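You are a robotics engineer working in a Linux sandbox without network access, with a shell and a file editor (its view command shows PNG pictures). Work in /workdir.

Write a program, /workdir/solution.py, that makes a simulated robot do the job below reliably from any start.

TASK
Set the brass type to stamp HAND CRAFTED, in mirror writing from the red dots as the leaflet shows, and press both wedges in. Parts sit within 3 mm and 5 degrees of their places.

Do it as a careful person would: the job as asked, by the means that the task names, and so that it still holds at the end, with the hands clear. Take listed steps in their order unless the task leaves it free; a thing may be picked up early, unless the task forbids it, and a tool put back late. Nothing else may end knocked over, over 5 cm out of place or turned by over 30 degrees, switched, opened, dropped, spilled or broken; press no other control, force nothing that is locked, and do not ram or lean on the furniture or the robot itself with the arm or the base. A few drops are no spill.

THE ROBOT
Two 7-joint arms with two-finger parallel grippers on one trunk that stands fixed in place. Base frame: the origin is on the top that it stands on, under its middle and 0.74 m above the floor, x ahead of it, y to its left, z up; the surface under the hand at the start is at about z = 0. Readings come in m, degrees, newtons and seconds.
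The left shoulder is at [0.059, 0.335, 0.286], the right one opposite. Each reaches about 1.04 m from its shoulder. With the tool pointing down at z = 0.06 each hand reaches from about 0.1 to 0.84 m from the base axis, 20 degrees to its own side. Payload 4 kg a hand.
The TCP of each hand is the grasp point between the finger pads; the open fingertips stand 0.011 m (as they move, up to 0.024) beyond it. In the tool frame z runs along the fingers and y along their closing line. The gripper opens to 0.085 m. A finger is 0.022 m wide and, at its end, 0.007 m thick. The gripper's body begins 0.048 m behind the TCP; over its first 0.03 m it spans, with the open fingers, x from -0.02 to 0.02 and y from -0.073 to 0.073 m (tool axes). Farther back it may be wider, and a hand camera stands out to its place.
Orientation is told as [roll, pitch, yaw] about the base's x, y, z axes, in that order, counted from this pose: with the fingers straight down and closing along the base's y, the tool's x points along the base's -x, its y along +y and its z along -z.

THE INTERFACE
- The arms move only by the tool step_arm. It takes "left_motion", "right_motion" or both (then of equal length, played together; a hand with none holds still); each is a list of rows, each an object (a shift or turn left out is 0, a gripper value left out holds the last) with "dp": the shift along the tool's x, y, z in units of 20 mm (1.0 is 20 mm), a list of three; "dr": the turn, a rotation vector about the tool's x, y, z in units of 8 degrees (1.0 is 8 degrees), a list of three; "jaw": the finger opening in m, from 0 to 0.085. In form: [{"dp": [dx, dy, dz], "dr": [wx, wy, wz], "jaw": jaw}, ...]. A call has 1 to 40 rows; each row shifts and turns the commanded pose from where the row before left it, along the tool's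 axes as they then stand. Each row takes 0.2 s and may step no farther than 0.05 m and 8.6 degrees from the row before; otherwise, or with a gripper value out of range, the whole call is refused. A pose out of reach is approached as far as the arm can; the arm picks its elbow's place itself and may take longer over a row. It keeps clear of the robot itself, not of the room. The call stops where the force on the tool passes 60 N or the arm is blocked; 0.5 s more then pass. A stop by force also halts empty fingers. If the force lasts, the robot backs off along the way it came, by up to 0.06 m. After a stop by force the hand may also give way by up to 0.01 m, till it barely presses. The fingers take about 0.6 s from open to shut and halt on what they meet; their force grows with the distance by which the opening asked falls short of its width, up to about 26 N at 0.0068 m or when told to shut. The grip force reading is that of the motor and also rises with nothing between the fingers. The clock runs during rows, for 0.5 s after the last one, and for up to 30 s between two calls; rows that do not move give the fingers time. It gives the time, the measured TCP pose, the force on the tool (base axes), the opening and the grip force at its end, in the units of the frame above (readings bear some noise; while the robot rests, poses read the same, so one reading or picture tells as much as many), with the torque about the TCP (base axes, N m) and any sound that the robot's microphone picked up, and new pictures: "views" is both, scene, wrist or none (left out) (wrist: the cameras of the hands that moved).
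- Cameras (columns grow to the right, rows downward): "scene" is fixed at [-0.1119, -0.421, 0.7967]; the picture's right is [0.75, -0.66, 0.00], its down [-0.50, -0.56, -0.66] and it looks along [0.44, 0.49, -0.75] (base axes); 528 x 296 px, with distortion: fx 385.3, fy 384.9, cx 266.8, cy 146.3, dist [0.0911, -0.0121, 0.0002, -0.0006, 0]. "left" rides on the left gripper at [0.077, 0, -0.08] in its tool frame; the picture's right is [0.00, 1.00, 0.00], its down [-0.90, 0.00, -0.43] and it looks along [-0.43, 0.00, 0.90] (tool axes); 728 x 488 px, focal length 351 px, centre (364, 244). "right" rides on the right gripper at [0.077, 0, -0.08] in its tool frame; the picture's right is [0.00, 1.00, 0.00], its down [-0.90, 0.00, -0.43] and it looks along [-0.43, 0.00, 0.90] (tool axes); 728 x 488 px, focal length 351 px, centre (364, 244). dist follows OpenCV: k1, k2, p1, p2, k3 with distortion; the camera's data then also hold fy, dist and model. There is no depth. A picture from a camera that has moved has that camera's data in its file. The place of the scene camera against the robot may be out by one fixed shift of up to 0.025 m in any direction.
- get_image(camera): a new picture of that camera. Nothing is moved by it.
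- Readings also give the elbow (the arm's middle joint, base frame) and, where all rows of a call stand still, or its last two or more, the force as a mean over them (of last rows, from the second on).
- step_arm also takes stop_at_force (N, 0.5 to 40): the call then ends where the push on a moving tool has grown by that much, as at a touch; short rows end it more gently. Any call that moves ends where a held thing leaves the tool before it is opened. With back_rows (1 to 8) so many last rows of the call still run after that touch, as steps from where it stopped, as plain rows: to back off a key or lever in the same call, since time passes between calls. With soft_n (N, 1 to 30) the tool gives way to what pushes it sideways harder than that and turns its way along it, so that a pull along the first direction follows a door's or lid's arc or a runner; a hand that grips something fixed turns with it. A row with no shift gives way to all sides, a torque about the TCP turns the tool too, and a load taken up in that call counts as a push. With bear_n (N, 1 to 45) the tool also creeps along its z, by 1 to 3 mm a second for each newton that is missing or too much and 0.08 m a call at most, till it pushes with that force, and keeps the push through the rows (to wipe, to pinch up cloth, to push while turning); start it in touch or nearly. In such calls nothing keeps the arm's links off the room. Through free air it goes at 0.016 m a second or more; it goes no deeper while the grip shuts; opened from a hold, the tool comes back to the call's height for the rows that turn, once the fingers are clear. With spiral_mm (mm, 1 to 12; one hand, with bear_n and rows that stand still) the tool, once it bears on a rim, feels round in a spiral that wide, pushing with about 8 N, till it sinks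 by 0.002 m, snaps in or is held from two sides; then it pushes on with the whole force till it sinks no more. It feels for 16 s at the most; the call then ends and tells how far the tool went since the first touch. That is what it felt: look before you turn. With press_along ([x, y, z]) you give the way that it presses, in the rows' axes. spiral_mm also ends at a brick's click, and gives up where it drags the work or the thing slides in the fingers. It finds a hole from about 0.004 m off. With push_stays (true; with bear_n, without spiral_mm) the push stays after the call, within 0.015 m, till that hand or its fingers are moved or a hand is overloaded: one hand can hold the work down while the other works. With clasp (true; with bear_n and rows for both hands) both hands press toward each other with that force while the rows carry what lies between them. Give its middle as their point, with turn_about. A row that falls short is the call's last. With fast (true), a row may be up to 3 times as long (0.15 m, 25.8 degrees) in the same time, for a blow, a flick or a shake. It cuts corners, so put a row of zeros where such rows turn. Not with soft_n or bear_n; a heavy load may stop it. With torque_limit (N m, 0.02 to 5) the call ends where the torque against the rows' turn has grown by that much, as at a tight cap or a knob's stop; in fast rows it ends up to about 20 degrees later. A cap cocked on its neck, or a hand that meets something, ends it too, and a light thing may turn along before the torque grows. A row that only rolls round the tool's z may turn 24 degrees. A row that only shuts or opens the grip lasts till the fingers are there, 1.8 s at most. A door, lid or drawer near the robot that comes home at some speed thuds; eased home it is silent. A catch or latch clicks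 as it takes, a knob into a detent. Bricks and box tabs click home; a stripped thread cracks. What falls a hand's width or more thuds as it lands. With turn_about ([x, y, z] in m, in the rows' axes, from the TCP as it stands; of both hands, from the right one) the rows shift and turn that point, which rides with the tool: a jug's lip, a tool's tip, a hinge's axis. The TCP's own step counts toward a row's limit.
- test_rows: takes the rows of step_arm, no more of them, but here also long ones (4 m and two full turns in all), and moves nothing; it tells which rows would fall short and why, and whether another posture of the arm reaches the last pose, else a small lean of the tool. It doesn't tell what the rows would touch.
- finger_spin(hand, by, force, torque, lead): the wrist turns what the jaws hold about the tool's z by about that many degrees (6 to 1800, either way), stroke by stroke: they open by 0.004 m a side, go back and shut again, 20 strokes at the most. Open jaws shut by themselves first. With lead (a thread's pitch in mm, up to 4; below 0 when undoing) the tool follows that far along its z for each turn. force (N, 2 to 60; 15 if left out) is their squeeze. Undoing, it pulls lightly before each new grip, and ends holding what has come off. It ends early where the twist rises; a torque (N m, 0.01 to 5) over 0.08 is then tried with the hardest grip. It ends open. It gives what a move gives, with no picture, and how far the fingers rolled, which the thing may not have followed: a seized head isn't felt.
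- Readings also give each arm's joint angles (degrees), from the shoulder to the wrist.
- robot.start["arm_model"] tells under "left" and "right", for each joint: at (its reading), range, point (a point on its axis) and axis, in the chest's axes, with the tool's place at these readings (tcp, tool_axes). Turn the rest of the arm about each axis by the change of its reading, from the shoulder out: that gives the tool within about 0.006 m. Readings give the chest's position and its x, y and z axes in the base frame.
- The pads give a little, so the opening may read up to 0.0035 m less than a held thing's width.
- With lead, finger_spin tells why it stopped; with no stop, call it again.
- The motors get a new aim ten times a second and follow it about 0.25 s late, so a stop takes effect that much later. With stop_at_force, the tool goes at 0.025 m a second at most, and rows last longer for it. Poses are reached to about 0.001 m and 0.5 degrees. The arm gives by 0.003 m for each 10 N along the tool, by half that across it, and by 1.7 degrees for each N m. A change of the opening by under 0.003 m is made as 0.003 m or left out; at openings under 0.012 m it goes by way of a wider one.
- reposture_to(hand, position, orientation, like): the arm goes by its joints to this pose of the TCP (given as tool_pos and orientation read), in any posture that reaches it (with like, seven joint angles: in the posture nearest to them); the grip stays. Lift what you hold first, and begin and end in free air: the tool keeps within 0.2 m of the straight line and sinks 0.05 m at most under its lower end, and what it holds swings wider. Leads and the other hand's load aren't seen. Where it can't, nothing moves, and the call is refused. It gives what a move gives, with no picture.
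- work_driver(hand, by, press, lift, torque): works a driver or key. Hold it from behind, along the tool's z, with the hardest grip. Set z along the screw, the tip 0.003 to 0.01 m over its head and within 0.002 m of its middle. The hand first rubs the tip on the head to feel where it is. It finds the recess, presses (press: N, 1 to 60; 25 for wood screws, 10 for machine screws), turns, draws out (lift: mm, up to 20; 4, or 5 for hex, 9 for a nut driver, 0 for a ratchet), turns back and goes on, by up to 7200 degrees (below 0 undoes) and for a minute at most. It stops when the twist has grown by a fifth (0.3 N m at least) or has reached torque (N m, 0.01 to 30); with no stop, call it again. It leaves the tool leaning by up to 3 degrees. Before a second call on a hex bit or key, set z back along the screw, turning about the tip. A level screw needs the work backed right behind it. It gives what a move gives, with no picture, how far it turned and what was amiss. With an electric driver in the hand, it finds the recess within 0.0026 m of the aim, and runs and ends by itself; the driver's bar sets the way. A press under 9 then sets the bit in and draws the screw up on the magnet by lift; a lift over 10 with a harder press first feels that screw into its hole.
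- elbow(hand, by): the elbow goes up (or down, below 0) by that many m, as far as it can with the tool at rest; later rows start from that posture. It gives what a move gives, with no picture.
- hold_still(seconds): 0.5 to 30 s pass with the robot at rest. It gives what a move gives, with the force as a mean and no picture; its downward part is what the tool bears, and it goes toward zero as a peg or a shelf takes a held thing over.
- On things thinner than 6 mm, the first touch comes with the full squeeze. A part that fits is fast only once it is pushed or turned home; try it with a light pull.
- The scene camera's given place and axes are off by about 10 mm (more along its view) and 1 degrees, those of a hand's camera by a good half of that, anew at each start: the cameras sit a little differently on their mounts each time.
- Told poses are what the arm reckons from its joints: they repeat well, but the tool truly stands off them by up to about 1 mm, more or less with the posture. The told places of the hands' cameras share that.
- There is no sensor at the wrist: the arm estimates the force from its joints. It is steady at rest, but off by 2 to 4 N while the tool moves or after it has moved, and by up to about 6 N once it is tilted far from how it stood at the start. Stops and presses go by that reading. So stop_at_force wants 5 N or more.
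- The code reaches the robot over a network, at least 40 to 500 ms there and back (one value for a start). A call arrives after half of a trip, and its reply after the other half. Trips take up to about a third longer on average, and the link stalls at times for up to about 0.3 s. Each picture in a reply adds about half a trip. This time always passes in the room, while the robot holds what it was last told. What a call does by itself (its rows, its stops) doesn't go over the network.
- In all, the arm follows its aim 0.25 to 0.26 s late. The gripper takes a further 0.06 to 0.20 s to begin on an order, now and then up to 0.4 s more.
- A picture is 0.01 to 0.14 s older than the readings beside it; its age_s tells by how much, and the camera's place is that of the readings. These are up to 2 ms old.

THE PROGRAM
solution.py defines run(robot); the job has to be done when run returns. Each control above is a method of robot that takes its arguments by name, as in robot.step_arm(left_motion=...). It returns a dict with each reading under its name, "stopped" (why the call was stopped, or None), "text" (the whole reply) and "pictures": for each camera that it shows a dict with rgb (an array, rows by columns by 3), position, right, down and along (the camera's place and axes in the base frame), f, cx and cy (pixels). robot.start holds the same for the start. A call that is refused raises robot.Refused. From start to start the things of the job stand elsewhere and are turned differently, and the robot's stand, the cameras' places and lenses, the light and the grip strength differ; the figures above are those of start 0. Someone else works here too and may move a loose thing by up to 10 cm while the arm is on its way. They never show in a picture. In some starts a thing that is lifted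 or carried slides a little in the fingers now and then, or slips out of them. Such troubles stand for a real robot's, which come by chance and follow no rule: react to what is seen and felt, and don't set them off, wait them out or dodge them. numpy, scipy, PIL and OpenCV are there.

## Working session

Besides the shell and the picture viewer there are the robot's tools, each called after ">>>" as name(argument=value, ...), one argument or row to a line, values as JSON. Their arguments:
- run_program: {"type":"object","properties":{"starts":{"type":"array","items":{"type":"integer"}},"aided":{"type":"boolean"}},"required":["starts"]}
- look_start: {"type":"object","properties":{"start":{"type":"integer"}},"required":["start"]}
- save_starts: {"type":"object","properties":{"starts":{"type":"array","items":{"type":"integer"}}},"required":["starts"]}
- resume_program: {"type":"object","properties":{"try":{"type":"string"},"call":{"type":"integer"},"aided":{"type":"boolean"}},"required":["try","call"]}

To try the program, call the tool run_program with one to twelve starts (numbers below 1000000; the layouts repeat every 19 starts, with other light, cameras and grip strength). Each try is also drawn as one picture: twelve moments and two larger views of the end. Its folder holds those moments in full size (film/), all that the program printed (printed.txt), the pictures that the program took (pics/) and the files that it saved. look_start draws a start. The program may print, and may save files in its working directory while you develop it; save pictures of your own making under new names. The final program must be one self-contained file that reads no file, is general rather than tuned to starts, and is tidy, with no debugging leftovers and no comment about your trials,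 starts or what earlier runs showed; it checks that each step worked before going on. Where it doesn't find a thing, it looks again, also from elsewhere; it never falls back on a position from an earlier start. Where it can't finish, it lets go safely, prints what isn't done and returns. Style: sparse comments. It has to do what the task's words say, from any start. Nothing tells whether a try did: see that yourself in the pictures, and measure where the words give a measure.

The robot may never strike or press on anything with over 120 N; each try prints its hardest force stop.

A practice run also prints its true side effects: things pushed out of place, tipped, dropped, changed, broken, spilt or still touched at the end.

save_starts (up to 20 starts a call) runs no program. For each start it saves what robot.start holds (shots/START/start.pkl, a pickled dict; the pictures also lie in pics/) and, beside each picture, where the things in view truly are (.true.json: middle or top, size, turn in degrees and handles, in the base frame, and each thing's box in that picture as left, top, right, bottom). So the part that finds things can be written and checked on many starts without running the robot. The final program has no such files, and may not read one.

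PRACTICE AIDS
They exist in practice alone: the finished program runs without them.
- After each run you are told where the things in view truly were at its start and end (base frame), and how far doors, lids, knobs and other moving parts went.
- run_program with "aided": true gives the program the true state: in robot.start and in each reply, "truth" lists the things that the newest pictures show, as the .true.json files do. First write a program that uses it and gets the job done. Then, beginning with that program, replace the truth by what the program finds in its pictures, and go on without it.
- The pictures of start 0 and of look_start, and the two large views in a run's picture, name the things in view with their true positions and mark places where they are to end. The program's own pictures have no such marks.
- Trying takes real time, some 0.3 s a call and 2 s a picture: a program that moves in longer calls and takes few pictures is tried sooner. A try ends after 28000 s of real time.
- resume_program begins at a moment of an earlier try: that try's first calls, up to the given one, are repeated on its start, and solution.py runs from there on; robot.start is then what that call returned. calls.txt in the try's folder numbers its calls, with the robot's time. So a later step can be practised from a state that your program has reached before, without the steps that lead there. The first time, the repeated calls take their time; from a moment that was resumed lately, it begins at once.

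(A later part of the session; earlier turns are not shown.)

```bash
cd /workdir; ls; ls dev dev/src; wc -l dev/src/*; cat dev/src/10_geom.py dev/src/20_parts.py
```

```text
dev
pics
runs
shots
solution.py
start0
dev:
ba0.py
ba0_cam.pkl
ba0_tool.pkl
ba1.py
build.py
glyphs.pkl
glyphs.py
glyphs2.py
he.py
lib0.py
lib1.py
m.png
m2.png
mont.py
mount0.pkl
nullfit.py
off.py
rec.py
src
t1.py
t2.py
t3.py
t4.py
t5.py
true_cams.pkl
x_collect.py
x_null.py
x_rack.py
x_try.py

dev/src:
10_geom.py
20_parts.py
30_hand.py
40_view.py
45_finder.py
50_scene.py
60_mover.py
70_job.py
  149 dev/src/10_geom.py
  118 dev/src/20_parts.py
  134 dev/src/30_hand.py
  163 dev/src/40_view.py
  141 dev/src/45_finder.py
  125 dev/src/50_scene.py
  140 dev/src/60_mover.py
  319 dev/src/70_job.py
 1289 total
"""Sets HAND CRAFTED in the type holder and locks both rows with their wedges.

Lengths are in mm and angles in degrees; poses are 4 x 4 matrices in the base frame.
"""
import collections
import functools
import itertools

import cv2
import numpy as np
from scipy.spatial.transform import Rotation

X, Y, Z = np.eye(3)


class Trouble(Exception):
    """A step did not work out."""


# ---------------------------------------------------------------- geometry

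def turn(vector):
    return cv2.Rodrigues(np.radians(np.asarray(vector, float)))[0]


def turn_of(matrix):
    return np.degrees(Rotation.from_matrix(matrix[:3, :3]).as_rotvec())


def spin(angle):
    return frame(axes=turn(Z * angle))


def frame(place=(0, 0, 0), axes=np.eye(3)):
    pose = np.eye(4)
    pose[:3, :3], pose[:3, 3] = axes, place
    return pose


def inverse(pose):
    return frame(-pose[:3, :3].T @ pose[:3, 3], pose[:3, :3].T)


def carry(pose, points):
    return np.asarray(points, float) @ pose[:3, :3].T + pose[:3, 3]


def carry_each(poses, points):
    return points @ poses[:, :3, :3].swapaxes(1, 2) + poses[:, None, :3, 3]


def shifted(poses, by):
    poses = poses.copy()
    poses[..., :3, 3] += by
    return poses


def nudged(pose, step):
    """The pose shifted by step[:3] and turned about its own origin by step[3:], in the outer axes."""
    return frame(pose[:3, 3] + step[:3], turn(step[3:]) @ pose[:3, :3])


def apart(a, b):
    return np.linalg.norm(a[:3, 3] - b[:3, 3]), np.linalg.norm(turn_of(inverse(a) @ b))


def wrap(angle):
    return (angle + 180) % 360 - 180


def heading(vector):
    return np.degrees(np.arctan2(vector[1], vector[0]))


DOWN = np.diag([-1.0, 1.0, -1.0])


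def tool_pose(place, yaw, pitch=0.0, roll=0.0):
    """Positive pitch raises the camera's side of the hand."""
    return frame(place, turn(Z * yaw) @ turn(Y * pitch) @ turn(X * roll) @ DOWN)


def tool_angles(pose):
    return Rotation.from_matrix(pose[:3, :3] @ DOWN).as_euler('xyz', degrees=True)[::-1]


def corners(low, high):
    return np.array(list(itertools.product(*zip(low, high))), float)


def outline(x0, x1, y0, y1, z):
    ring = np.array([(x0, y0, z), (x1, y0, z), (x1, y1, z), (x0, y1, z)], float)
    return np.stack([ring, np.roll(ring, -1, 0)], 1)


def skin(low, high, spacing):
    """Points spread over the surface of a box."""
    lines = [np.linspace(a, b, int(np.ceil(abs(b - a) / spacing)) + 1) for a, b in zip(low, high)]
    grid = np.stack(np.meshgrid(*lines, indexing='ij'), -1)
    outer = np.ones(grid.shape[:3], bool)
    outer[1:-1, 1:-1, 1:-1] = False
    return grid[outer]


def lattice(half_x, half_y, spacing):
    x, y = (np.arange(-int(half / spacing), int(half / spacing) + 1) * spacing for half in (half_x, half_y))
    return np.stack([*np.meshgrid(x, y), np.zeros((len(y), len(x)))], -1)


def standard(values):
    values = values - values.mean(-1, keepdims=True)
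    return values / (np.linalg.norm(values, axis=-1, keepdims=True) + 1e-6)


def box_distance(points, pose, half):
    over = np.abs((points - pose[:3, 3]) @ pose[:3, :3]) - half
    return np.linalg.norm(np.maximum(over, 0), axis=-1) + np.minimum(over.max(-1), 0)


def solid(low, high, margin, axes=np.eye(4)):
    """A box to keep clear of: its pose, its half sizes and the room to leave round it."""
    return axes @ frame(np.add(low, high) / 2), np.abs(np.subtract(high, low)) / 2, margin


def clearances(points, radii, solids):
    """For each set of balls, the room left to each solid, up to 30."""
    room = np.full((len(points), len(solids)), 30.0)
    middles = points.mean(0)
    sway = np.linalg.norm(points - middles, axis=2).max(0) + radii
    for k, (pose, half, margin) in enumerate(solids):
        near = box_distance(middles, pose, half) - sway - margin < 30
        if near.any():
            room[:, k] = np.minimum((box_distance(points[:, near], pose, half) - radii[near]).min(1) - margin, 30)
    return room


def adjust(misses, spread, noise=0.4, rounds=4, start=None, probe=1e-3):
    """Robust least squares about zero; spread is how far each unknown is expected to be off."""
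    spread = np.asarray(spread, float)
    x, free = np.zeros(len(spread)) if start is None else start.copy(), np.flatnonzero(spread)
    for _ in range(rounds):
        miss = misses(x)
        slopes = np.stack([(misses(x + probe * np.eye(len(x))[i]) - miss) / probe for i in free], 1)
        scale = max(noise, 1.5 * np.median(np.abs(miss)))
        weighted = slopes.T / (scale ** 2 + miss ** 2)
        prior = spread[free] ** -2.0
        x[free] -= np.linalg.solve(weighted @ slopes + np.diag(prior), weighted @ miss + prior * x[free])
    return x

# ---------------------------------------------------------------- the parts

class Prism:
    """A convex profile in the x-z plane, drawn out along y."""

    def __init__(self, profile, depth):
        ring, n = np.array(profile, float), len(profile)
        self.points = np.array([(x, y, z) for y in (-depth / 2, depth / 2) for x, z in ring])
        run = np.roll(ring, -1, 0) - ring
        self.normals = np.array([(dz, 0, -dx) / np.hypot(dx, dz) for dx, dz in run] + [-Y, Y])
        self.anchors = self.points[list(range(n)) + [0, n]]
        links = [(i, n + i, (i - 1) % n, i) for i in range(n)]
        links += [(k * n + i, k * n + (i + 1) % n, i, n + k) for k in (0, 1) for i in range(n)]
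        self.edges, self.sides = self.points[np.array(links)[:, :2]], np.array(links)[:, 2:]
        self.half = np.abs(self.points).max(0)

    def facing(self, eye):
        return ((eye - self.anchors) * self.normals).sum(1) > 0

    def seen_edges(self, eye):
        return self.edges[self.facing(eye)[self.sides].any(1)]


def slab(width, depth, bottom, top):
    return Prism([(-width / 2, bottom), (width / 2, bottom), (width / 2, top), (-width / 2, top)], depth)


# The frames of board and holder lie in their tops, with x toward the red dots.
BOARD_TOP = 12.0
BOARD = slab(767.0, 285.0, -BOARD_TOP, 0)
BOARD_RIM = outline(*np.outer(BOARD.half[:2], (-1, 1)).ravel(), 0)
BOARD_RIM = np.concatenate([np.stack([ends[:-1], ends[1:]], 1) for ends in np.linspace(*BOARD_RIM.swapaxes(0, 1), 9, axis=1)])
HOLDER_TOP = BOARD_TOP + 20.0
HOLDER = slab(129.0, 89.8, BOARD_TOP - HOLDER_TOP, 0)
SLOT_LENGTH, SLOT_WIDTH, SLOT_DEPTH = 105.5, 16.7, 9.0
ROW_Y = (22.15, -22.15)
DOTS = np.array([(59.0, y, 0) for y in ROW_Y])
RIMS = np.concatenate([outline(-SLOT_LENGTH / 2, SLOT_LENGTH / 2, y - SLOT_WIDTH / 2, y + SLOT_WIDTH / 2, 0)
                       for y in ROW_Y])

# The type faces as seen from above, in tenths of a mm; * is the diamond.
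ROWS = ('*HAND*', 'CRAFTED')
GLYPHS = {
    '*': ['0 51 -51 0 0 -51 51 0'],
    'A': ['-15 60 -58 -60 -32 -60 -22 -30 22 -30 32 -60 58 -60 15 60', '0 36 16 -9 -16 -9'],
    'B': ['53 60 -13 60 -39 50 -47 28 -33 4 -53 -18 -48 -45 -19 -60 53 -60',
          '27 -9 27 -39 -17 -39 -27 -24 -12 -9', '27 39 27 12 -10 12 -21 25 -10 39'],
    'C': ['-24 57 -46 42 -54 26 -31 19 -15 38 13 37 28 17 28 -17 14 -38 -17 -37 -33 -17 -55 -27 -32 -54 0 -60 '
          '40 -45 55 -4 51 28 40 45 20 58'],
    'D': ['53 60 0 60 -35 48 -53 10 -44 -37 -11 -60 53 -60', '27 39 27 -39 -6 -38 -25 -19 -27 14 -10 37'],
    'E': ['49 60 -45 60 -45 39 22 39 22 11 -40 11 -40 -9 22 -9 22 -39 -49 -39 -49 -60 49 -60'],
    'F': ['44 60 -44 60 -44 39 17 39 17 5 -42 5 -42 -16 17 -16 17 -60 44 -60'],
    'H': ['52 60 25 60 25 12 -25 12 -25 60 -52 60 -52 -60 -25 -60 -25 -10 25 -10 25 -60 52 -60'],
    'N': ['-51 60 -51 -60 -20 -60 27 22 27 -60 51 -60 51 60 20 60 -27 -22 -27 60'],
    'O': ['0 60 -42 45 -59 0 -42 -45 0 -60 42 -45 59 0 42 45', '0 39 24 28 32 0 24 -28 0 -39 -24 -28 -32 0 -24 28'],
    'P': ['50 60 -16 60 -38 51 -50 24 -42 -3 -18 -18 23 -18 23 -60 50 -60', '23 39 23 4 -13 4 -23 22 -11 39'],
    'R': ['55 60 -14 60 -41 49 -50 22 -42 0 -25 -12 -56 -60 -27 -60 0 -15 28 -15 28 -60 55 -60',
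          '28 39 28 7 -15 7 -24 23 -12 39'],
    'T': ['-52 60 -52 39 -13 39 -13 -60 13 -60 13 39 52 39 52 60'],
}
WIDTHS = {'*': 19.3, 'A': 14.3, 'B': 13.2, 'C': 13.7, 'D': 13.3, 'E': 12.4, 'F': 11.8, 'H': 12.9, 'N': 12.9,
          'O': 14.4, 'P': 12.5, 'R': 13.7, 'T': 12.9}
DEPTH, HEIGHT, RELIEF = 16.0, 22.0, 1.0
GLYPH_Z = HEIGHT / 2 + RELIEF
WEDGE, BRASS = 'wedge', 'brass'
SYMMETRIC = ('*', 'H', 'N', 'O', WEDGE)
BODIES = {letter: slab(width, DEPTH, -HEIGHT / 2, HEIGHT / 2) for letter, width in WIDTHS.items()}
BODIES[WEDGE] = Prism([(-3.5, -10.5), (3.5, -10.5), (6, -3.5), (6, 10.5), (-6, 10.5), (-6, -3.5)], DEPTH)
UPRIGHT, ON_SIDE, ON_FRONT, INVERTED = np.eye(3), turn(Y * 90), turn(X * 90), turn(X * 180)


class Part:
    """A type block or a wedge. Its x runs along the row and its z toward its top."""

    def __init__(self, kind, body, pose, fit, detail):
        self.kind, self.body, self.pose = kind, body, pose
        self.fit, self.detail = fit, detail
        self.half = body.half

    @property
    def place(self):
        return self.pose[:3, 3]

    @property
    def upright(self):
        return self.pose[2, 2] > 0.9

    def worth(self):
        return self.detail + 5 * (self.kind in GLYPHS)

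    def hull(self):
        return carry(self.pose, corners(-self.half, self.half))


@functools.lru_cache(None)
def glyph_image(letter):
    image = np.zeros((201, 201), np.uint8)
    cv2.fillPoly(image, [np.array(ring.split(), np.int32).reshape(-1, 2) + 100 for ring in GLYPHS[letter]], 1)
    return cv2.GaussianBlur(image.astype(np.float32), (0, 0), 6)


def glyph_at(letter, points):
    spots = np.round(points[..., :2] * 10).astype(int) + 100
    return glyph_image(letter)[spots[..., 1], spots[..., 0]]


def stencil(letter, yaw):
    points = DISC @ turn(Z * yaw)
    on_face = (np.abs(points[:, :2]) < (WIDTHS[letter] / 2 - 0.7, DEPTH / 2 - 1)).all(1)
    values = np.zeros(len(DISC))
    values[on_face] = standard(glyph_at(letter, points[on_face]))
    return values, on_face


DISC = lattice(9, 9, 1).reshape(-1, 3)
DISC = DISC[np.linalg.norm(DISC, axis=1) < 9.5]
POSED = [(letter, yaw) for letter in GLYPHS for yaw in range(0, 180 if letter in SYMMETRIC else 360, 10)]
STENCILS, FACES = np.array([stencil(*posed) for posed in POSED], np.float32).transpose(1, 2, 0)
```

```bash
cd /workdir; cat dev/src/30_hand.py dev/src/60_mover.py
```

```text
# ---------------------------------------------------------------- the hand and the arm

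PAD_HALF = 11.0
WRIST = np.array([0, 0, -309.5])
CAMERA_MOUNT = frame((77, 0, -80), turn(Y * -25.5) @ turn(Z * 90))
HAND_BALLS = np.array([(0, 0, z, 40) for z in (-85, -110, -140, -180, -220, -260)]
                      + [(50, y, -172, 28) for y in (-22, 22)] + [(80, 0, -88, 30), (50, 0, -110, 22)], float)
ARM_RADII = np.array([50] * 3 + [52] * 2 + [48] * 3 + [45] * 2, float)


def finger_reach(opening):
    return np.sqrt(57.5 ** 2 - (opening / 2 - 5.5) ** 2) - 33.2


def finger_boxes(opening):
    tip, inner = finger_reach(opening), opening / 2
    steps = ((PAD_HALF, 7.5, 0, 38), (9, 13, 15, 38), (19, 16, 37, 75), (12, 35, 43, 75))
    return [((-wide, side * inner, tip - back), (wide, side * (inner + thick), tip - front))
            for wide, thick, front, back in steps for side in (-1, 1)]


def hand_balls(opening, spacing, load=np.zeros((0, 3))):
    points = np.concatenate([skin(*box, spacing * (1 + k // 2 / 2)) for k, box in enumerate(finger_boxes(opening))]
                            + [load])
    return np.r_[points, HAND_BALLS[:, :3]], np.r_[np.zeros(len(points)), HAND_BALLS[:, 3]]


def line(start, goal, stride=30.0):
    step = np.r_[goal[:3, 3] - start[:3, 3], turn_of(goal @ inverse(start))]
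    count = int(max(np.linalg.norm(step[:3]) / stride, np.linalg.norm(step[3:]) / 6)) + 1
    return [nudged(start, step * (k + 1) / count) for k in range(count)]


class Arm:
    def __init__(self, robot, side):
        self.robot, self.side = robot, side
        start = robot.start
        model = start['arm_model'][side]
        chest = frame(np.array(start['chest position']) * 1000, np.array(start['chest axes']).T)
        self.zero, self.limits = np.array(model['at']), np.array(model['range'])
        self.pivots = carry(chest, np.array(model['point']) * 1000)
        self.axes = np.array(model['axis']) @ chest[:3, :3].T
        self.rest = chest @ frame(np.array(model['tcp']) * 1000, np.array(model['tool_axes']).T)
        self.base = self.pivots[0] * (1, 1, 0)
        self.sign = 1 if self.base[1] > 0 else -1
        self.mount, self.load = CAMERA_MOUNT, np.zeros((0, 3))
        self.read(start)
        self.aim = self.pose

    def read(self, reply):
        roll, pitch, yaw = reply[self.side + '_orientation']
        self.pose = tool_pose(np.array(reply[self.side + '_tool_pos']) * 1000, yaw, pitch, roll)
        self.joints = np.array(reply[self.side + '_joint angles'])
        self.opening = reply[self.side + '_opening'] * 1000
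        self.force = np.array(reply[self.side + '_wrist_force'])
        self.stopped = reply['stopped']

    def forward(self, joints):
        """Tool poses, joint places and joint axes for many sets of joint angles."""
        turns = Rotation.from_rotvec((np.radians(joints - self.zero)[..., None] * self.axes).reshape(-1, 3))
        turns = turns.as_matrix().reshape(-1, 7, 3, 3)
        chain = np.tile(np.eye(4), (len(turns), 1, 1))
        pivots, axes = np.zeros((2, len(turns), 7, 3))
        for k in range(7):
            pivots[:, k] = chain[:, :3, :3] @ self.pivots[k] + chain[:, :3, 3]
            axes[:, k] = chain[:, :3, :3] @ self.axes[k]
            chain[:, :3, :3] = chain[:, :3, :3] @ turns[:, k]
            chain[:, :3, 3] = pivots[:, k] - chain[:, :3, :3] @ self.pivots[k]
        return chain @ self.rest, pivots, axes

    def links(self, joints):
        """Tool poses and the middles of the balls that stand for the arm."""
        poses, pivots, axes = self.forward(joints)
        shoulder, elbow, wrist = (pivots[:, k] for k in (1, 3, 5))
        return poses, np.stack([shoulder + (elbow - shoulder) * share for share in (0.35, 0.55, 0.75)]
                               + [elbow + axes[:, 3] * side for side in (-25, 25)]
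                               + [elbow + (wrist - elbow) * share for share in (0.25, 0.5, 0.75)]
                               + [wrist + axes[:, 5] * side for side in (-15, 15)], 1)

    def solve(self, goals, joints):
        """Joint angles that reach the goals, with the third joint as given, and whether they are of use."""
        joints, free = joints.copy(), [0, 1, 3, 4, 5, 6]
        for _ in range(16):
            poses, pivots, axes = self.forward(joints)
            wrists = carry_each(poses, WRIST[None])
            miss = np.c_[(carry_each(goals, WRIST[None]) - wrists)[:, 0] / 300,
                         Rotation.from_matrix(goals[:, :3, :3] @ poses[:, :3, :3].swapaxes(1, 2)).as_rotvec()]
            slopes = np.concatenate([np.cross(axes, wrists - pivots) / 300, axes], 2)[:, free]
            step = np.linalg.solve(slopes @ slopes.swapaxes(1, 2) + 1e-4 * np.eye(6), slopes @ miss[..., None])
            joints[:, free] += np.clip(np.degrees(step[..., 0]), -30, 30)
        joints = wrap(joints)
        inside = (joints > self.limits[:, 0] + 4) & (joints < self.limits[:, 1] - 4)
        return joints, (np.linalg.norm(miss, axis=1) < 0.003) & inside.all(1) & (np.abs(joints[:, 5]) > 10)

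    def seeds(self, goals):
        """First guesses for each goal, with the elbow swung both ways and the wrist bent both ways."""
        guesses = []
        for goal in goals:
            bearing = heading(carry(goal, WRIST) - self.base)
            roll = 180 + self.sign * (bearing - tool_angles(goal)[0])
            guesses.append([(0.75 * swing - self.sign * bearing, 25, swing, 110, 0, bend, wrap(roll))
                            for swing in (0, 25, -25, 50, -50) for bend in (50, -30)])
        return np.array(guesses)

    def play(self, path, jaw=None, settle=1, **options):
        steps = [inverse(a) @ b for a, b in zip([self.aim] + path, path)]
        rows = [{'dp': (step[:3, 3] / 20).tolist(), 'dr': (turn_of(step) / 8).tolist()} for step in steps]
        rows += [{} for _ in range(settle)]
        if jaw is not None:
            rows[0]['jaw'] = float(jaw) / 1000
        reply = self.robot.step_arm(**{self.side + '_motion': rows}, **options)
        self.read(reply)
        self.aim = self.pose if self.stopped else (path or [self.aim])[-1]
        return reply

    def slide(self, goal, stride=30.0, **options):
        self.play(line(self.aim, goal, stride), **options)

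    def lift(self, height, **options):
        self.slide(shifted(self.aim, Z * height), **options)

    def jaws(self, opening):
        self.play([], jaw=opening)

    def repose(self, pose, joints):
        yaw, pitch, roll = tool_angles(pose)
        self.read(self.robot.reposture_to(hand=self.side, position=(pose[:3, 3] / 1000).tolist(),
                                          orientation=[roll, pitch, yaw], like=joints.tolist()))
        self.aim = self.pose if self.stopped else pose

    def look(self, opening=None):
        if opening and abs(opening - self.opening) > 5:
            self.jaws(opening)
        return View(self.play([], views='wrist')['pictures'][self.side], self)
# ---------------------------------------------------------------- planning moves

CARRY_HEIGHT = 62.0
Move = collections.namedtuple('Move', 'cost arm index pose hover joints')


class Mover:
    """Picks the arm and its posture for a move. Costs are counted in seconds, more or less."""

    def __init__(self, robot, scene):
        self.robot, self.scene = robot, scene
        self.arms = [Arm(robot, side) for side in ('left', 'right')]
        self.random, self.doubt = np.random.default_rng(0), 0.0
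        self.parking = {}
        for arm in self.arms:
            pose = tool_pose(arm.base + (320, 0, 210), 180)
            self.parking[arm] = pose, arm.solve(pose[None], arm.seeds([pose])[0, :1])[0][0]

    def other(self, arm):
        return self.arms[arm is self.arms[0]]

    def pillar(self, arm):
        return [solid(arm.base, arm.base + Z * 286, 62), solid(arm.base + Z * 286, arm.base + Z * 286, 92)]

    def tall_things(self, arm, other_joints):
        other = self.other(arm)
        poses, links = other.links(other_joints[None])
        balls = np.r_[np.c_[links[0], ARM_RADII], np.c_[carry(poses[0], HAND_BALLS[:, :3]), HAND_BALLS[:, 3]]]
        return (self.scene.furniture() + self.pillar(other) + [solid((-20, -73, -75), (20, 73, 24), 20, poses[0])]
                + [solid(ball[:3], ball[:3], ball[3] + 20) for ball in balls])

    def postures(self, arm, poses, hovers, near):
        """The cheapest posture at each hover from which the hand can go straight down to its pose."""
        seeds = arm.seeds(poses)
        count = seeds.shape[1]
        low, low_ok = arm.solve(np.repeat(poses, count, 0), seeds.reshape(-1, 7))
        high, high_ok = arm.solve(np.repeat(hovers, count, 0), low)
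        things = self.tall_things(arm, self.parking[self.other(arm)][1])
        room = np.minimum(*(clearances(arm.links(joints)[1], ARM_RADII, things).min(1) for joints in (low, high)))
        costs = (np.abs(high - np.repeat(near, count, 0)).max(1) / 30 + np.abs(high[:, 2]) / 15 + (30 - room) / 8
                 + np.maximum(25 - np.abs(low[:, 5]), 0) / 4 + np.maximum(60 - low[:, 3], 0) / 8
                 + np.maximum(np.abs(low[:, 6]) - 155, 0) / 4)
        usable = low_ok & high_ok & (np.abs(high - low).max(1) < 25) & (room > 0)
        costs = np.where(usable, costs, np.inf).reshape(-1, count)
        return high.reshape(-1, count, 7)[np.arange(len(poses)), costs.argmin(1)], costs.min(1)

    def choose(self, poses, costs, opening, rises=0.0, arms=None, ignore=None, then=None):
        """The best of these tool poses that keeps clear of everything, or None. Each may have one to follow."""
        poses = np.array(poses).reshape(-1, 4, 4)
        hovers = shifted(poses, Z * np.broadcast_to(rises, len(poses))[:, None])
        points, radii = hand_balls(opening, 4 if np.any(rises) else 100)
        room = clearances(carry_each(poses, points), radii, self.scene.ground(1.5, ignore))
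        costs = np.where(room.min(1) > 0, costs + np.maximum(5 - room[:, 3:].min(1, initial=5), 0), np.inf)
        costs = costs + self.doubt * self.random.random(len(poses))
        points, radii = hand_balls(opening, 100)
        moves = []
        for arm in arms or self.arms:
            things = self.tall_things(arm, self.parking[self.other(arm)][1]) + self.pillar(arm)
            room = np.min([clearances(carry_each(stage, points), radii, things).min(1)
                           for stage in (poses, (poses + hovers) / 2, hovers)], 0)
            totals = np.where(room > 0, costs + np.maximum(15 - room, 0) / 4, np.inf)
            picks = np.argsort(totals)[:min(np.isfinite(totals).sum(), 100)]
            if len(picks):
                joints, extra = self.postures(arm, poses[picks], hovers[picks], np.tile(arm.joints, (len(picks), 1)))
                if then is not None:
                    extra += self.postures(arm, then[picks], shifted(then[picks], Z * 40), joints)[1]
                totals = totals[picks] + extra + 3 * (not self.is_parked(self.other(arm)))
                k = totals.argmin()
                moves.append(Move(totals[k], arm, picks[k], poses[picks[k]], hovers[picks[k]], joints[k]))
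        return min((move for move in moves if np.isfinite(move.cost)), key=lambda move: move.cost, default=None)

    def route(self, arm, goal):
        """Postures to pass through so that the joints can turn evenly from one to the next."""
        things = self.tall_things(arm, self.other(arm).joints)
        low_things = things + self.pillar(arm) + self.scene.ground(10)
        points, radii = hand_balls(arm.opening, 100, arm.load)

        def room(joints):
            poses, links = arm.links(joints.reshape(-1, 7))
            return np.c_[clearances(carry_each(poses, points), radii, low_things), clearances(links, ARM_RADII, things)]

        least = np.minimum(room(np.array([arm.joints, goal])).min(0), 0) - 2

        def is_clear(stops):
            return all((room(np.linspace(a, b, int(np.abs(b - a).max() / 4) + 2)) > least).all()
                       for a, b in zip([arm.joints] + stops, stops))

        if is_clear([goal]):
            return [goal]
        for spread, shares in ((8, [0.5]), (15, [0.5]), (12, [0.15, 0.85]), (25, [0.5]), (25, [0.2, 0.8])):
            for _ in range(60):
                detour = self.random.normal(0, spread, 7) * (1, 1, 1, 1, 0.5, 0.5, 1)
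                stops = [np.clip(arm.joints + (goal - arm.joints) * share + detour, *(arm.limits + (8, -8)).T)
                         for share in shares]
                if (room(np.array(stops)) > least).all() and is_clear(stops + [goal]):
                    return stops + [goal]
        raise Trouble('there is no clear way for the %s arm' % arm.side)

    def travel(self, arm, pose, joints):
        if np.abs(joints - arm.joints).max() < 8:
            arm.slide(pose)
        else:
            stops = self.route(arm, joints)
            for goal, stop in zip([*arm.forward(np.array(stops))[0][:-1], pose], stops):
                try:
                    arm.repose(goal, stop)
                except self.robot.Refused as refusal:
                    raise Trouble(str(refusal))
                if arm.stopped:
                    break
        if arm.stopped or max(apart(arm.pose, pose)) > 4:
            raise Trouble(arm.stopped or 'the %s hand fell short' % arm.side)

    def is_parked(self, arm):
        return np.abs(arm.joints - self.parking[arm][1]).max() < 9

    def park(self, arm):
        if not self.is_parked(arm):
            self.travel(arm, *self.parking[arm])

    def go(self, move):
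        self.park(self.other(move.arm))
        self.travel(move.arm, move.hover, move.joints)

    def look_at(self, point, distance, yaw=None, insist=0.03, slant=27, arms=None, opening=40):
        """A picture of a point, taken as nearly as possible with this yaw of the hand and at this slant."""
        poses, costs = [], []
        for angle, pitch, lean, aside in itertools.product(range(0, 360, 15), (0, 20, -15), (0, -12), (0, -25, 25)):
            if abs(slant + lean + pitch - 25.5) < 22:
                pose = tool_pose((0, 0, 0), (yaw or 0) + angle, pitch)
                ray = turn(Z * ((yaw or 0) + angle + aside)) @ turn(Y * -(slant + lean)) @ -Z
                poses.append(shifted(pose, point - distance * ray - carry(pose, CAMERA_MOUNT[:3, 3])))
                costs.append(abs(wrap(angle + aside)) * insist * (yaw is not None)
                             + abs(pitch) / 8 - lean / 6 + abs(aside) / 12)
        high = carry_each(np.array(poses), hand_balls(opening, 100)[0])[..., 2].min(1) > CARRY_HEIGHT - 8
        move = self.choose(poses, np.where(high, costs, np.inf), opening, arms=arms)
        if move is None:
            raise Trouble('no camera can be brought to look there')
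        self.go(move)
        return move.arm.look(opening)
```

```bash
cd /workdir; cat dev/src/70_job.py dev/x_try.py dev/rec.py dev/build.py
```

```text
# ---------------------------------------------------------------- the job

PROUD = 1.5
GAP = 2.5


def grasp_at(part, across, pitch, offset, tip_z):
    """The tool pose with the pads on the part's two sides and their lowest corner at this height."""
    pose = tool_pose((0, 0, 0), heading(across) - 90, pitch)
    tip = part.place + offset * np.cross(Z, across)
    tip[2] = tip_z + PAD_HALF * abs(np.sin(np.radians(pitch)))
    return shifted(pose, tip - pose[:3, 2] * finger_reach(DEPTH))


def pad_area(part, axis, grasp):
    face = lattice(*np.roll(part.half, -1 - axis)[:2] - 0.5, 1).reshape(-1, 3)
    face = carry(inverse(grasp) @ part.pose, np.roll(face, axis + 1, 1))
    return np.sum((np.abs(face[:, 0]) < PAD_HALF) & (face[:, 2] < finger_reach(DEPTH)))


class Job:
    def __init__(self, robot):
        self.robot, self.scene = robot, Scene()
        self.mover = Mover(robot, self.scene)
        self.held, self.locked, self.last_seen = None, [False, False], None

    # -- getting to know the bench

    def locate_holder(self, arm):
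        for yaw, (x, y) in itertools.product((90, 150), ((330, -20), (330, 80), (330, -120), (250, 0), (400, 0))):
            view = self.mover.look_at(np.array([x, y, 0.0]), 300, arm.sign * yaw, 0.2, arms=[arm], opening=85)
            holder = find_holder(view)
            if holder is not None:
                return frame(np.r_[holder[:2, 3], HOLDER_TOP], turn(Z * heading(holder[:, 0])))
        raise Trouble('the holder is not to be seen')

    def calibrate(self, arm):
        sightings, holder = [], self.scene.holder
        for yaw, ahead, aside, height in ((175, 45, 0, 125), (90, 45, 50, 125), (90, 20, -50, 95), (15, 35, 0, 110)):
            pose = tool_pose(np.r_[holder[:2, 3], height], arm.sign * yaw) @ frame((-ahead, aside, 0))
            move = self.mover.choose([pose], 0, 85, arms=[arm])
            if move:
                self.mover.go(move)
                view = arm.look(85)
                seen = find_holder(view)
                if seen is not None:
                    sightings.append((view.tool, view.to_camera @ seen))
        mount, holder, miss = calibrate(sightings, holder) if len(sightings) > 2 else (None, None, np.inf)
        if miss > 1:
            raise Trouble('the %s camera could not be calibrated' % arm.side)
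        arm.mount = mount
        self.scene.centre_on(holder)

    def strips(self, shift=0.0):
        return [self.scene.board[:3, 3] + (-35, y + shift, 0) for y in np.arange(-3, 4) * 105.0]

    def set_up(self):
        for arm in sorted(self.mover.arms, key=lambda arm: -arm.sign * arm.pose[1, 3]):
            self.mover.park(arm)
        self.scene.centre_on(self.locate_holder(self.mover.arms[0]))
        views = []
        for arm in self.mover.arms[::1]:
            self.calibrate(arm)
            for point in self.strips()[3::arm.sign]:
                views.append(self.mover.look_at(point, 255, arm.sign * 90, 0.1, 20, [arm], 85))
        self.scene.fit_board(views)
        for view in views:
            self.scene.observe(view)

    def candidates(self, kind):
        """Parts that are, or may turn out to be, of this kind: the surest and nearest first."""
        parts = [part for part in self.scene.parts if part.kind == kind or part.kind == BRASS and kind != WEDGE]
        return sorted(parts, key=lambda part: (part.kind != kind, not part.detail, not part.upright,
                                               np.linalg.norm(part.place - self.scene.holder[:3, 3])))

    def search(self, kind):
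        points = self.strips(self.mover.random.uniform(-40, 40))
        if self.last_seen is not None:
            points = [self.last_seen] + sorted(points, key=lambda point: np.linalg.norm(point - self.last_seen))
        self.last_seen = None
        for point in points:
            self.scene.observe(self.mover.look_at(point, 265, slant=20, opening=85))
            if self.candidates(kind):
                return
        raise Trouble('no %s is to be seen' % kind)

    def sight(self, part, view):
        """What a new picture shows in the place of this part."""
        near = [new for new in self.scene.observe(view) if view.gap(new.place, part.place) < 14]
        self.scene.parts = [old for old in self.scene.parts
                            if old is not part and view.gap(old.place, part.place) > 10 and old not in near] + near
        self.last_seen = part.place
        return min(near, key=lambda new: view.gap(new.place, part.place), default=None)

    def inspect(self, part):
        """Looks closely at a part. One that is not a readable block is looked at from several sides."""
        move = self.setting_grasp(part, 0)[0] if part.upright else None
        if move:
            view = self.mover.look_at(part.place, 172, tool_angles(move.pose)[0], 0.1, arms=[move.arm])
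        else:
            view = self.mover.look_at(part.place, 165, *self.telling_side(part, []))
        views = []
        while True:
            part = self.sight(part, view)
            if part is None or part.kind in GLYPHS:
                return part
            if part.detail:
                views.append(view)
                studied, lead = study(views, part, self.scene.level(part.place))
                part.body, part.pose, part.half = studied.body, studied.pose, studied.half
                if lead > 0.1 and (len(views) > 1 or part.kind == WEDGE) or len(views) == 3:
                    return part
            elif not views and self.mover.random.random() < 0.3:
                self.scene.parts.remove(part)
                return None
            view = self.mover.look_at(part.place, 165, *self.telling_side(part, views + [view]))

    def telling_side(self, part, views):
        """A wedge shows its taper from the side, a fallen block its face from the end."""
        way = part.pose[:3, 1] if part.kind == WEDGE or abs(part.pose[2, 2]) > 0.5 else part.pose[:3, 2]
        looks = [heading(part.place - view.eye) for view in views]
        yaws = heading(way) + np.array([15, 195, -30, 150, 100, 280])
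        wanted = heading(part.place * (1, 0, 0) + self.scene.holder[:3, 3] * (0, 0, 0) - self.mover.arms[0].base * 0)
        yaws = [yaw for yaw in yaws if all(abs(wrap(yaw - look)) > 35 for look in looks)] or [wanted]
        return yaws[0], 0.15, 37

    # -- taking and putting

    def slot_pose(self, row, part, gap):
        placed = self.scene.rows[row]
        end = SLOT_LENGTH / 2
        if placed:
            end = carry(inverse(self.scene.holder), placed[-1].place)[0] - placed[-1].half[0]
        return self.scene.holder @ frame((end - gap - part.half[0], ROW_Y[row], part.half[2] - SLOT_DEPTH))

    def setting_grasp(self, part, row):
        """From straight above, with the pads short of the side that is to meet its neighbour."""
        poses, costs, grips = [], [], []
        for half_turn, sign, depth, proud in itertools.product((0, 180)[:1 + (part.kind in SYMMETRIC)], (1, -1),
                                                               (9, 6.5), (PROUD, 3.5, 0)):
            pose = part.pose @ spin(half_turn)
            across = sign * pose[:3, 1]
            offset = (part.half[0] - proud - PAD_HALF) * (pose[:3, 0] @ np.cross(Z, across))
            poses.append(grasp_at(part, across, 0, offset, part.place[2] + part.half[2] - depth))
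            grips.append(inverse(poses[-1]) @ pose)
            costs.append(9 - depth + abs(proud - PROUD))
        then = np.array([self.slot_pose(row, part, GAP) @ inverse(grip) for grip in grips])
        rise = max(CARRY_HEIGHT - (part.place[2] - part.half[2]), 30)
        for opening in (DEPTH + 12, DEPTH + 7):
            move = self.mover.choose(poses, np.array(costs), opening, rise, ignore=part, then=then)
            if move:
                return move, opening, grips[move.index]
        return None, None, None

    def moving_grasp(self, part):
        """A grasp for taking a part to a free spot, and for turning it toward upright on the way if it can."""
        level, options = self.scene.level(part.place), []
        hand, radii = hand_balls(DEPTH + 12, 100)
        for axis, sign, quarter in itertools.product(np.flatnonzero(np.abs(part.pose[2, :3]) < 0.5),
                                                     (1, -1), (0, 90, -90)):
            across = sign * part.pose[:3, axis]
            axes = turn(across * quarter) @ part.pose[:3, :3]
            if quarter and axes[2, 2] < part.pose[2, 2] + 0.5:
                continue
            for pitch, offset, rise in itertools.product((0, 20, -20, -28, -35, 35, 55, 62), (0, -4, 4, -8, 8), (3, 7)):
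                grasp = grasp_at(part, across, pitch, offset, level + rise)
                put = resting(part.body, axes, np.zeros(3), 0) @ inverse(part.pose) @ grasp
                lowest, area = (carry(put, hand)[:, 2] - radii).min(), pad_area(part, axis, grasp)
                if lowest > 3 and area > 60 and put[2, 2] < -0.4:
                    cost = (max(200 - area, 0) / 25 + max(8 - lowest, 0) / 2 + (abs(pitch) / 15 + 20) * (not quarter)
                            + 30 * (part.kind == WEDGE and axis == 2))
                    options.append((grasp, cost, axes, 2 * part.half[axis]))
        moves = []
        for width in {option[3] for option in options}:
            poses, costs, axes, _ = zip(*[option for option in options if option[3] == width])
            for spare in (12, 8, 5):
                move = self.mover.choose(poses, np.array(costs) + 12 - spare, width + spare, CARRY_HEIGHT - level,
                                         ignore=part)
                if move:
                    moves.append((move, width + spare, axes[move.index]))
        if not moves:
            raise Trouble('the fingers find no room round the %s' % part.kind)
        return min(moves, key=lambda option: option[0].cost)

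    def take(self, part, move, opening, grip):
        arm = move.arm
        self.mover.go(move)
        arm.jaws(opening)
        arm.slide(move.pose, stop_at_force=12)
        if arm.stopped or apart(arm.pose, move.pose)[0] > 2.5:
            raise Trouble('the fingers met something on the way to the %s' % part.kind)
        arm.jaws(0)
        self.scene.parts.remove(part)
        self.last_seen = part.place
        if arm.opening < 5:
            raise Trouble('the %s was missed' % part.kind)
        part.pose = grip
        self.held, arm.load = (arm, part), part.hull()
        width = arm.opening
        arm.slide(move.hover)
        if arm.stopped or abs(arm.opening - width) > 2:
            raise Trouble('the %s slipped' % part.kind)

    def release(self):
        arm, part = self.held
        arm.aim = arm.pose
        arm.jaws(arm.opening + 7)
        self.held, arm.load = None, np.zeros((0, 3))
        part.pose = arm.pose @ part.pose
        self.last_seen = part.place
        return part

    def free_spots(self, near):
        spots = carry(self.scene.board, lattice(*BOARD.half[:2] - 28, 20).reshape(-1, 3))
        room = np.min([box_distance(spots + Z * 10, pose, half) for pose, half, _ in self.scene.ground(0)[2:]], 0)
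        costs = (np.linalg.norm(spots - near, axis=1) + np.linalg.norm(spots - self.scene.holder[:3, 3], axis=1)
                 + 8 * np.maximum(50 - room, 0) + 3 * np.maximum(230 - spots[:, 0], 0)) / 100
        picks = [k for k in np.argsort(costs) if room[k] > 25]
        return [(spots[k], costs[k]) for k in picks[:60:4]]

    def put_down(self, axes):
        """Stands what is held on a free spot of the board, with these axes but for a turn about the vertical."""
        arm, part = self.held
        options = [(resting(part.body, turn(Z * yaw) @ axes, spot, BOARD_TOP) @ inverse(part.pose), cost)
                   for spot, cost in self.free_spots(arm.pose[:3, 3]) for yaw in range(0, 360, 24)]
        poses, costs = zip(*options)
        move = self.mover.choose(poses, np.array(costs), arm.opening + 8, CARRY_HEIGHT - BOARD_TOP, [arm])
        if move is None:
            raise Trouble('there is no room to put the %s down' % part.kind)
        self.mover.go(move)
        arm.slide(shifted(move.pose, Z * 20))
        self.press_down(arm, move.pose)
        self.scene.parts.append(self.release())
        arm.slide(move.hover)

    def press_down(self, arm, pose):
        """Lowers the hand until what it holds rests on something. Returns how far above the pose that was."""
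        for extra in (1.5, 3.5, 5.5):
            arm.slide(shifted(pose, -Z * extra), stop_at_force=10)
            if arm.stopped or arm.pose[2, 3] - arm.aim[2, 3] > 0.9:
                break
        if arm.opening < 5:
            raise Trouble('the part has left the fingers')
        return arm.pose[2, 3] - pose[2, 3]

    def bring_out(self, part):
        move, opening, axes = self.moving_grasp(part)
        self.take(part, move, opening, inverse(move.pose) @ part.pose)
        self.put_down(axes)

    def fetch(self, kind, row):
        """Ends with an upright part of this kind in the setting grasp."""
        for _ in range(12):
            if not self.candidates(kind):
                self.search(kind)
            part = self.inspect(self.candidates(kind)[0])
            if part is None or part.kind not in (kind, BRASS):
                continue
            move, opening, grip = self.setting_grasp(part, row) if part.upright else (None, None, None)
            if move:
                return self.take(part, move, opening, grip)
            self.bring_out(part)
        raise Trouble('no %s could be made ready' % kind)

    # -- setting

    def refit_holder(self, view):
        holder, share = fit_edges(holder_tracer(view), self.scene.holder, (2, 2, 0, 0, 0, 1), (6, 3, 2))
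        if share < 0.4:
            raise Trouble('the holder is not where it was')
        for part in self.scene.fixed:
            part.pose = holder @ inverse(self.scene.holder) @ part.pose
        self.scene.holder = holder

    def check_grip(self, view, part):
        """Where the part really is between the pads."""
        view.hidden = view.fingers
        tracer = body_tracer([view], part.body)
        pose, share = fit_edges(tracer, view.tool @ part.pose, (1.5, 0.4, 1.0, 0, 3, 0), (8, 5, 3), view.tool)
        return inverse(view.tool) @ pose, share

    def insert(self, row):
        arm, part = self.held
        move = self.mover.choose([self.slot_pose(row, part, GAP) @ inverse(part.pose)], 0, DEPTH + 7,
                                 CARRY_HEIGHT - HOLDER_TOP + SLOT_DEPTH, [arm])
        if move is None:
            raise Trouble('the way into the slot is not free')
        self.mover.go(move)
        view = arm.look()
        grip, share = self.check_grip(view, part)
        print('grip', grip[:3, 3] - part.pose[:3, 3], turn_of(grip @ inverse(part.pose)), share)
        part.pose = shifted(part.pose, X * (grip[0, 3] - part.pose[0, 3]))
        self.scene.prepare(view, [Part(part.kind, part.body, view.tool @ part.pose, 0, 0)])
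        before = self.scene.holder
        self.refit_holder(view)
        print('holder', self.scene.holder[:3, 3] - before[:3, 3], turn_of(self.scene.holder @ inverse(before)))
        gap = 0.8 if part.kind == WEDGE else GAP
        seat = self.slot_pose(row, part, gap) @ inverse(part.pose)
        arm.slide(shifted(seat, Z * (HEIGHT + 4)))
        high = self.press_down(arm, seat)
        print('down', high, arm.pose[:3, 3] - arm.aim[:3, 3], arm.stopped, arm.force)
        if part.kind != WEDGE:
            if high > 3.5:
                raise Trouble('the %s did not enter the slot' % part.kind)
            arm.aim = shifted(seat, Z * (high + 0.3))
            arm.slide(shifted(arm.aim, self.scene.holder[:3, 0] * (GAP + 3)), 2)
            print('slid', carry(inverse(self.scene.holder), arm.pose[:3, 3]) - carry(inverse(self.scene.holder), seat[:3, 3]), arm.force)
        self.release()
        arm.slide(move.hover)
        view = arm.look()
        self.refit_holder(view)
        if part.kind != WEDGE:
            pose, fit = match_glyph(view, part.kind, self.slot_pose(row, part, 0))
        else:
            pose, fit = fit_edges(body_tracer([view], part.body), part.pose, (1, 0.4, 2, 0, 0, 0), (5, 3), self.scene.holder)
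        print('set', part.kind, fit, carry(inverse(self.scene.holder), pose[:3, 3]), carry(inverse(self.slot_pose(row, part, 0)), pose[:3, 3]), turn_of(inverse(self.scene.holder) @ pose))
        part.pose = pose
        self.scene.rows[row].append(part)
        self.scene.observe(view)
def run(robot):
    robot=Recorder(robot); job=Job(robot)
    try:
        job.set_up()
        print('parts',[(p.kind,p.place.round(),round(p.detail,1)) for p in job.scene.parts])
        for k in ROWS[0]:
            job.fetch(k,0); print(robot.last['time'],k,'held',job.held[0].side,job.held[0].opening); job.insert(0)
        job.fetch(WEDGE,0); job.insert(0)
    finally:
        save(mounts={a.side:a.mount for a in job.mover.arms},holder=job.scene.holder)
import pickle
LOG=[]
class Recorder:
    def __init__(s,robot): s.r=robot; s.start=robot.start; s.Refused=robot.Refused; s.tag=''; s.n=0; s.last=robot.start
    def __getattr__(s,name):
        def call(**kw):
            r=getattr(s.r,name)(**kw)
            if 'left_tool_pos' in r:
                s.last=r; s.n+=1; h=kw.get('hand') or ('left' if 'left_motion' in kw else 'right')
                with open('trace.txt','a') as f: _print(s.n,r['time'],name[:4],h[0],np.array(r[h+'_tool_pos'])*1000,np.array(r[h+'_orientation']),'q',np.array(r[h+'_joint angles']).round().astype(int),'o %.1f'%(r[h+'_opening']*1000),'F',np.array(r[h+'_wrist_force']),r['stopped'] or '',r.get('sound',''),file=f)
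            for c,pic in r.get('pictures',{}).items():
                if c!='scene' and 'left_tool_pos' in r:
                    pic=dict(pic); pic['png']=cv2.imencode('.png',pic.pop('rgb'))[1]
                    LOG.append(dict(n=s.n,hand=c,tag=s.tag,read={k:v for k,v in r.items() if k not in('pictures','text','truth')},pic=pic,truth=r.get('truth')))
            return r
        return call
def save(**more): pickle.dump(dict(log=LOG,**more),open('log.pkl','wb'))
np.set_printoptions(suppress=True,linewidth=200,precision=1)

_print=print
def print(*a,**k):
    with open('dbg.txt','a') as f: _print(*a,file=f,**k)
import sys,glob
def source(): return '\n'.join(open(f).read() for f in sorted(glob.glob('/workdir/dev/src/*.py')))
if __name__=='__main__':
    s=source()
    for f in sys.argv[1:]: s+='\n\n'+open(f).read()
    open('/workdir/solution.py','w').write(s.rstrip('\n')+'\n')
```

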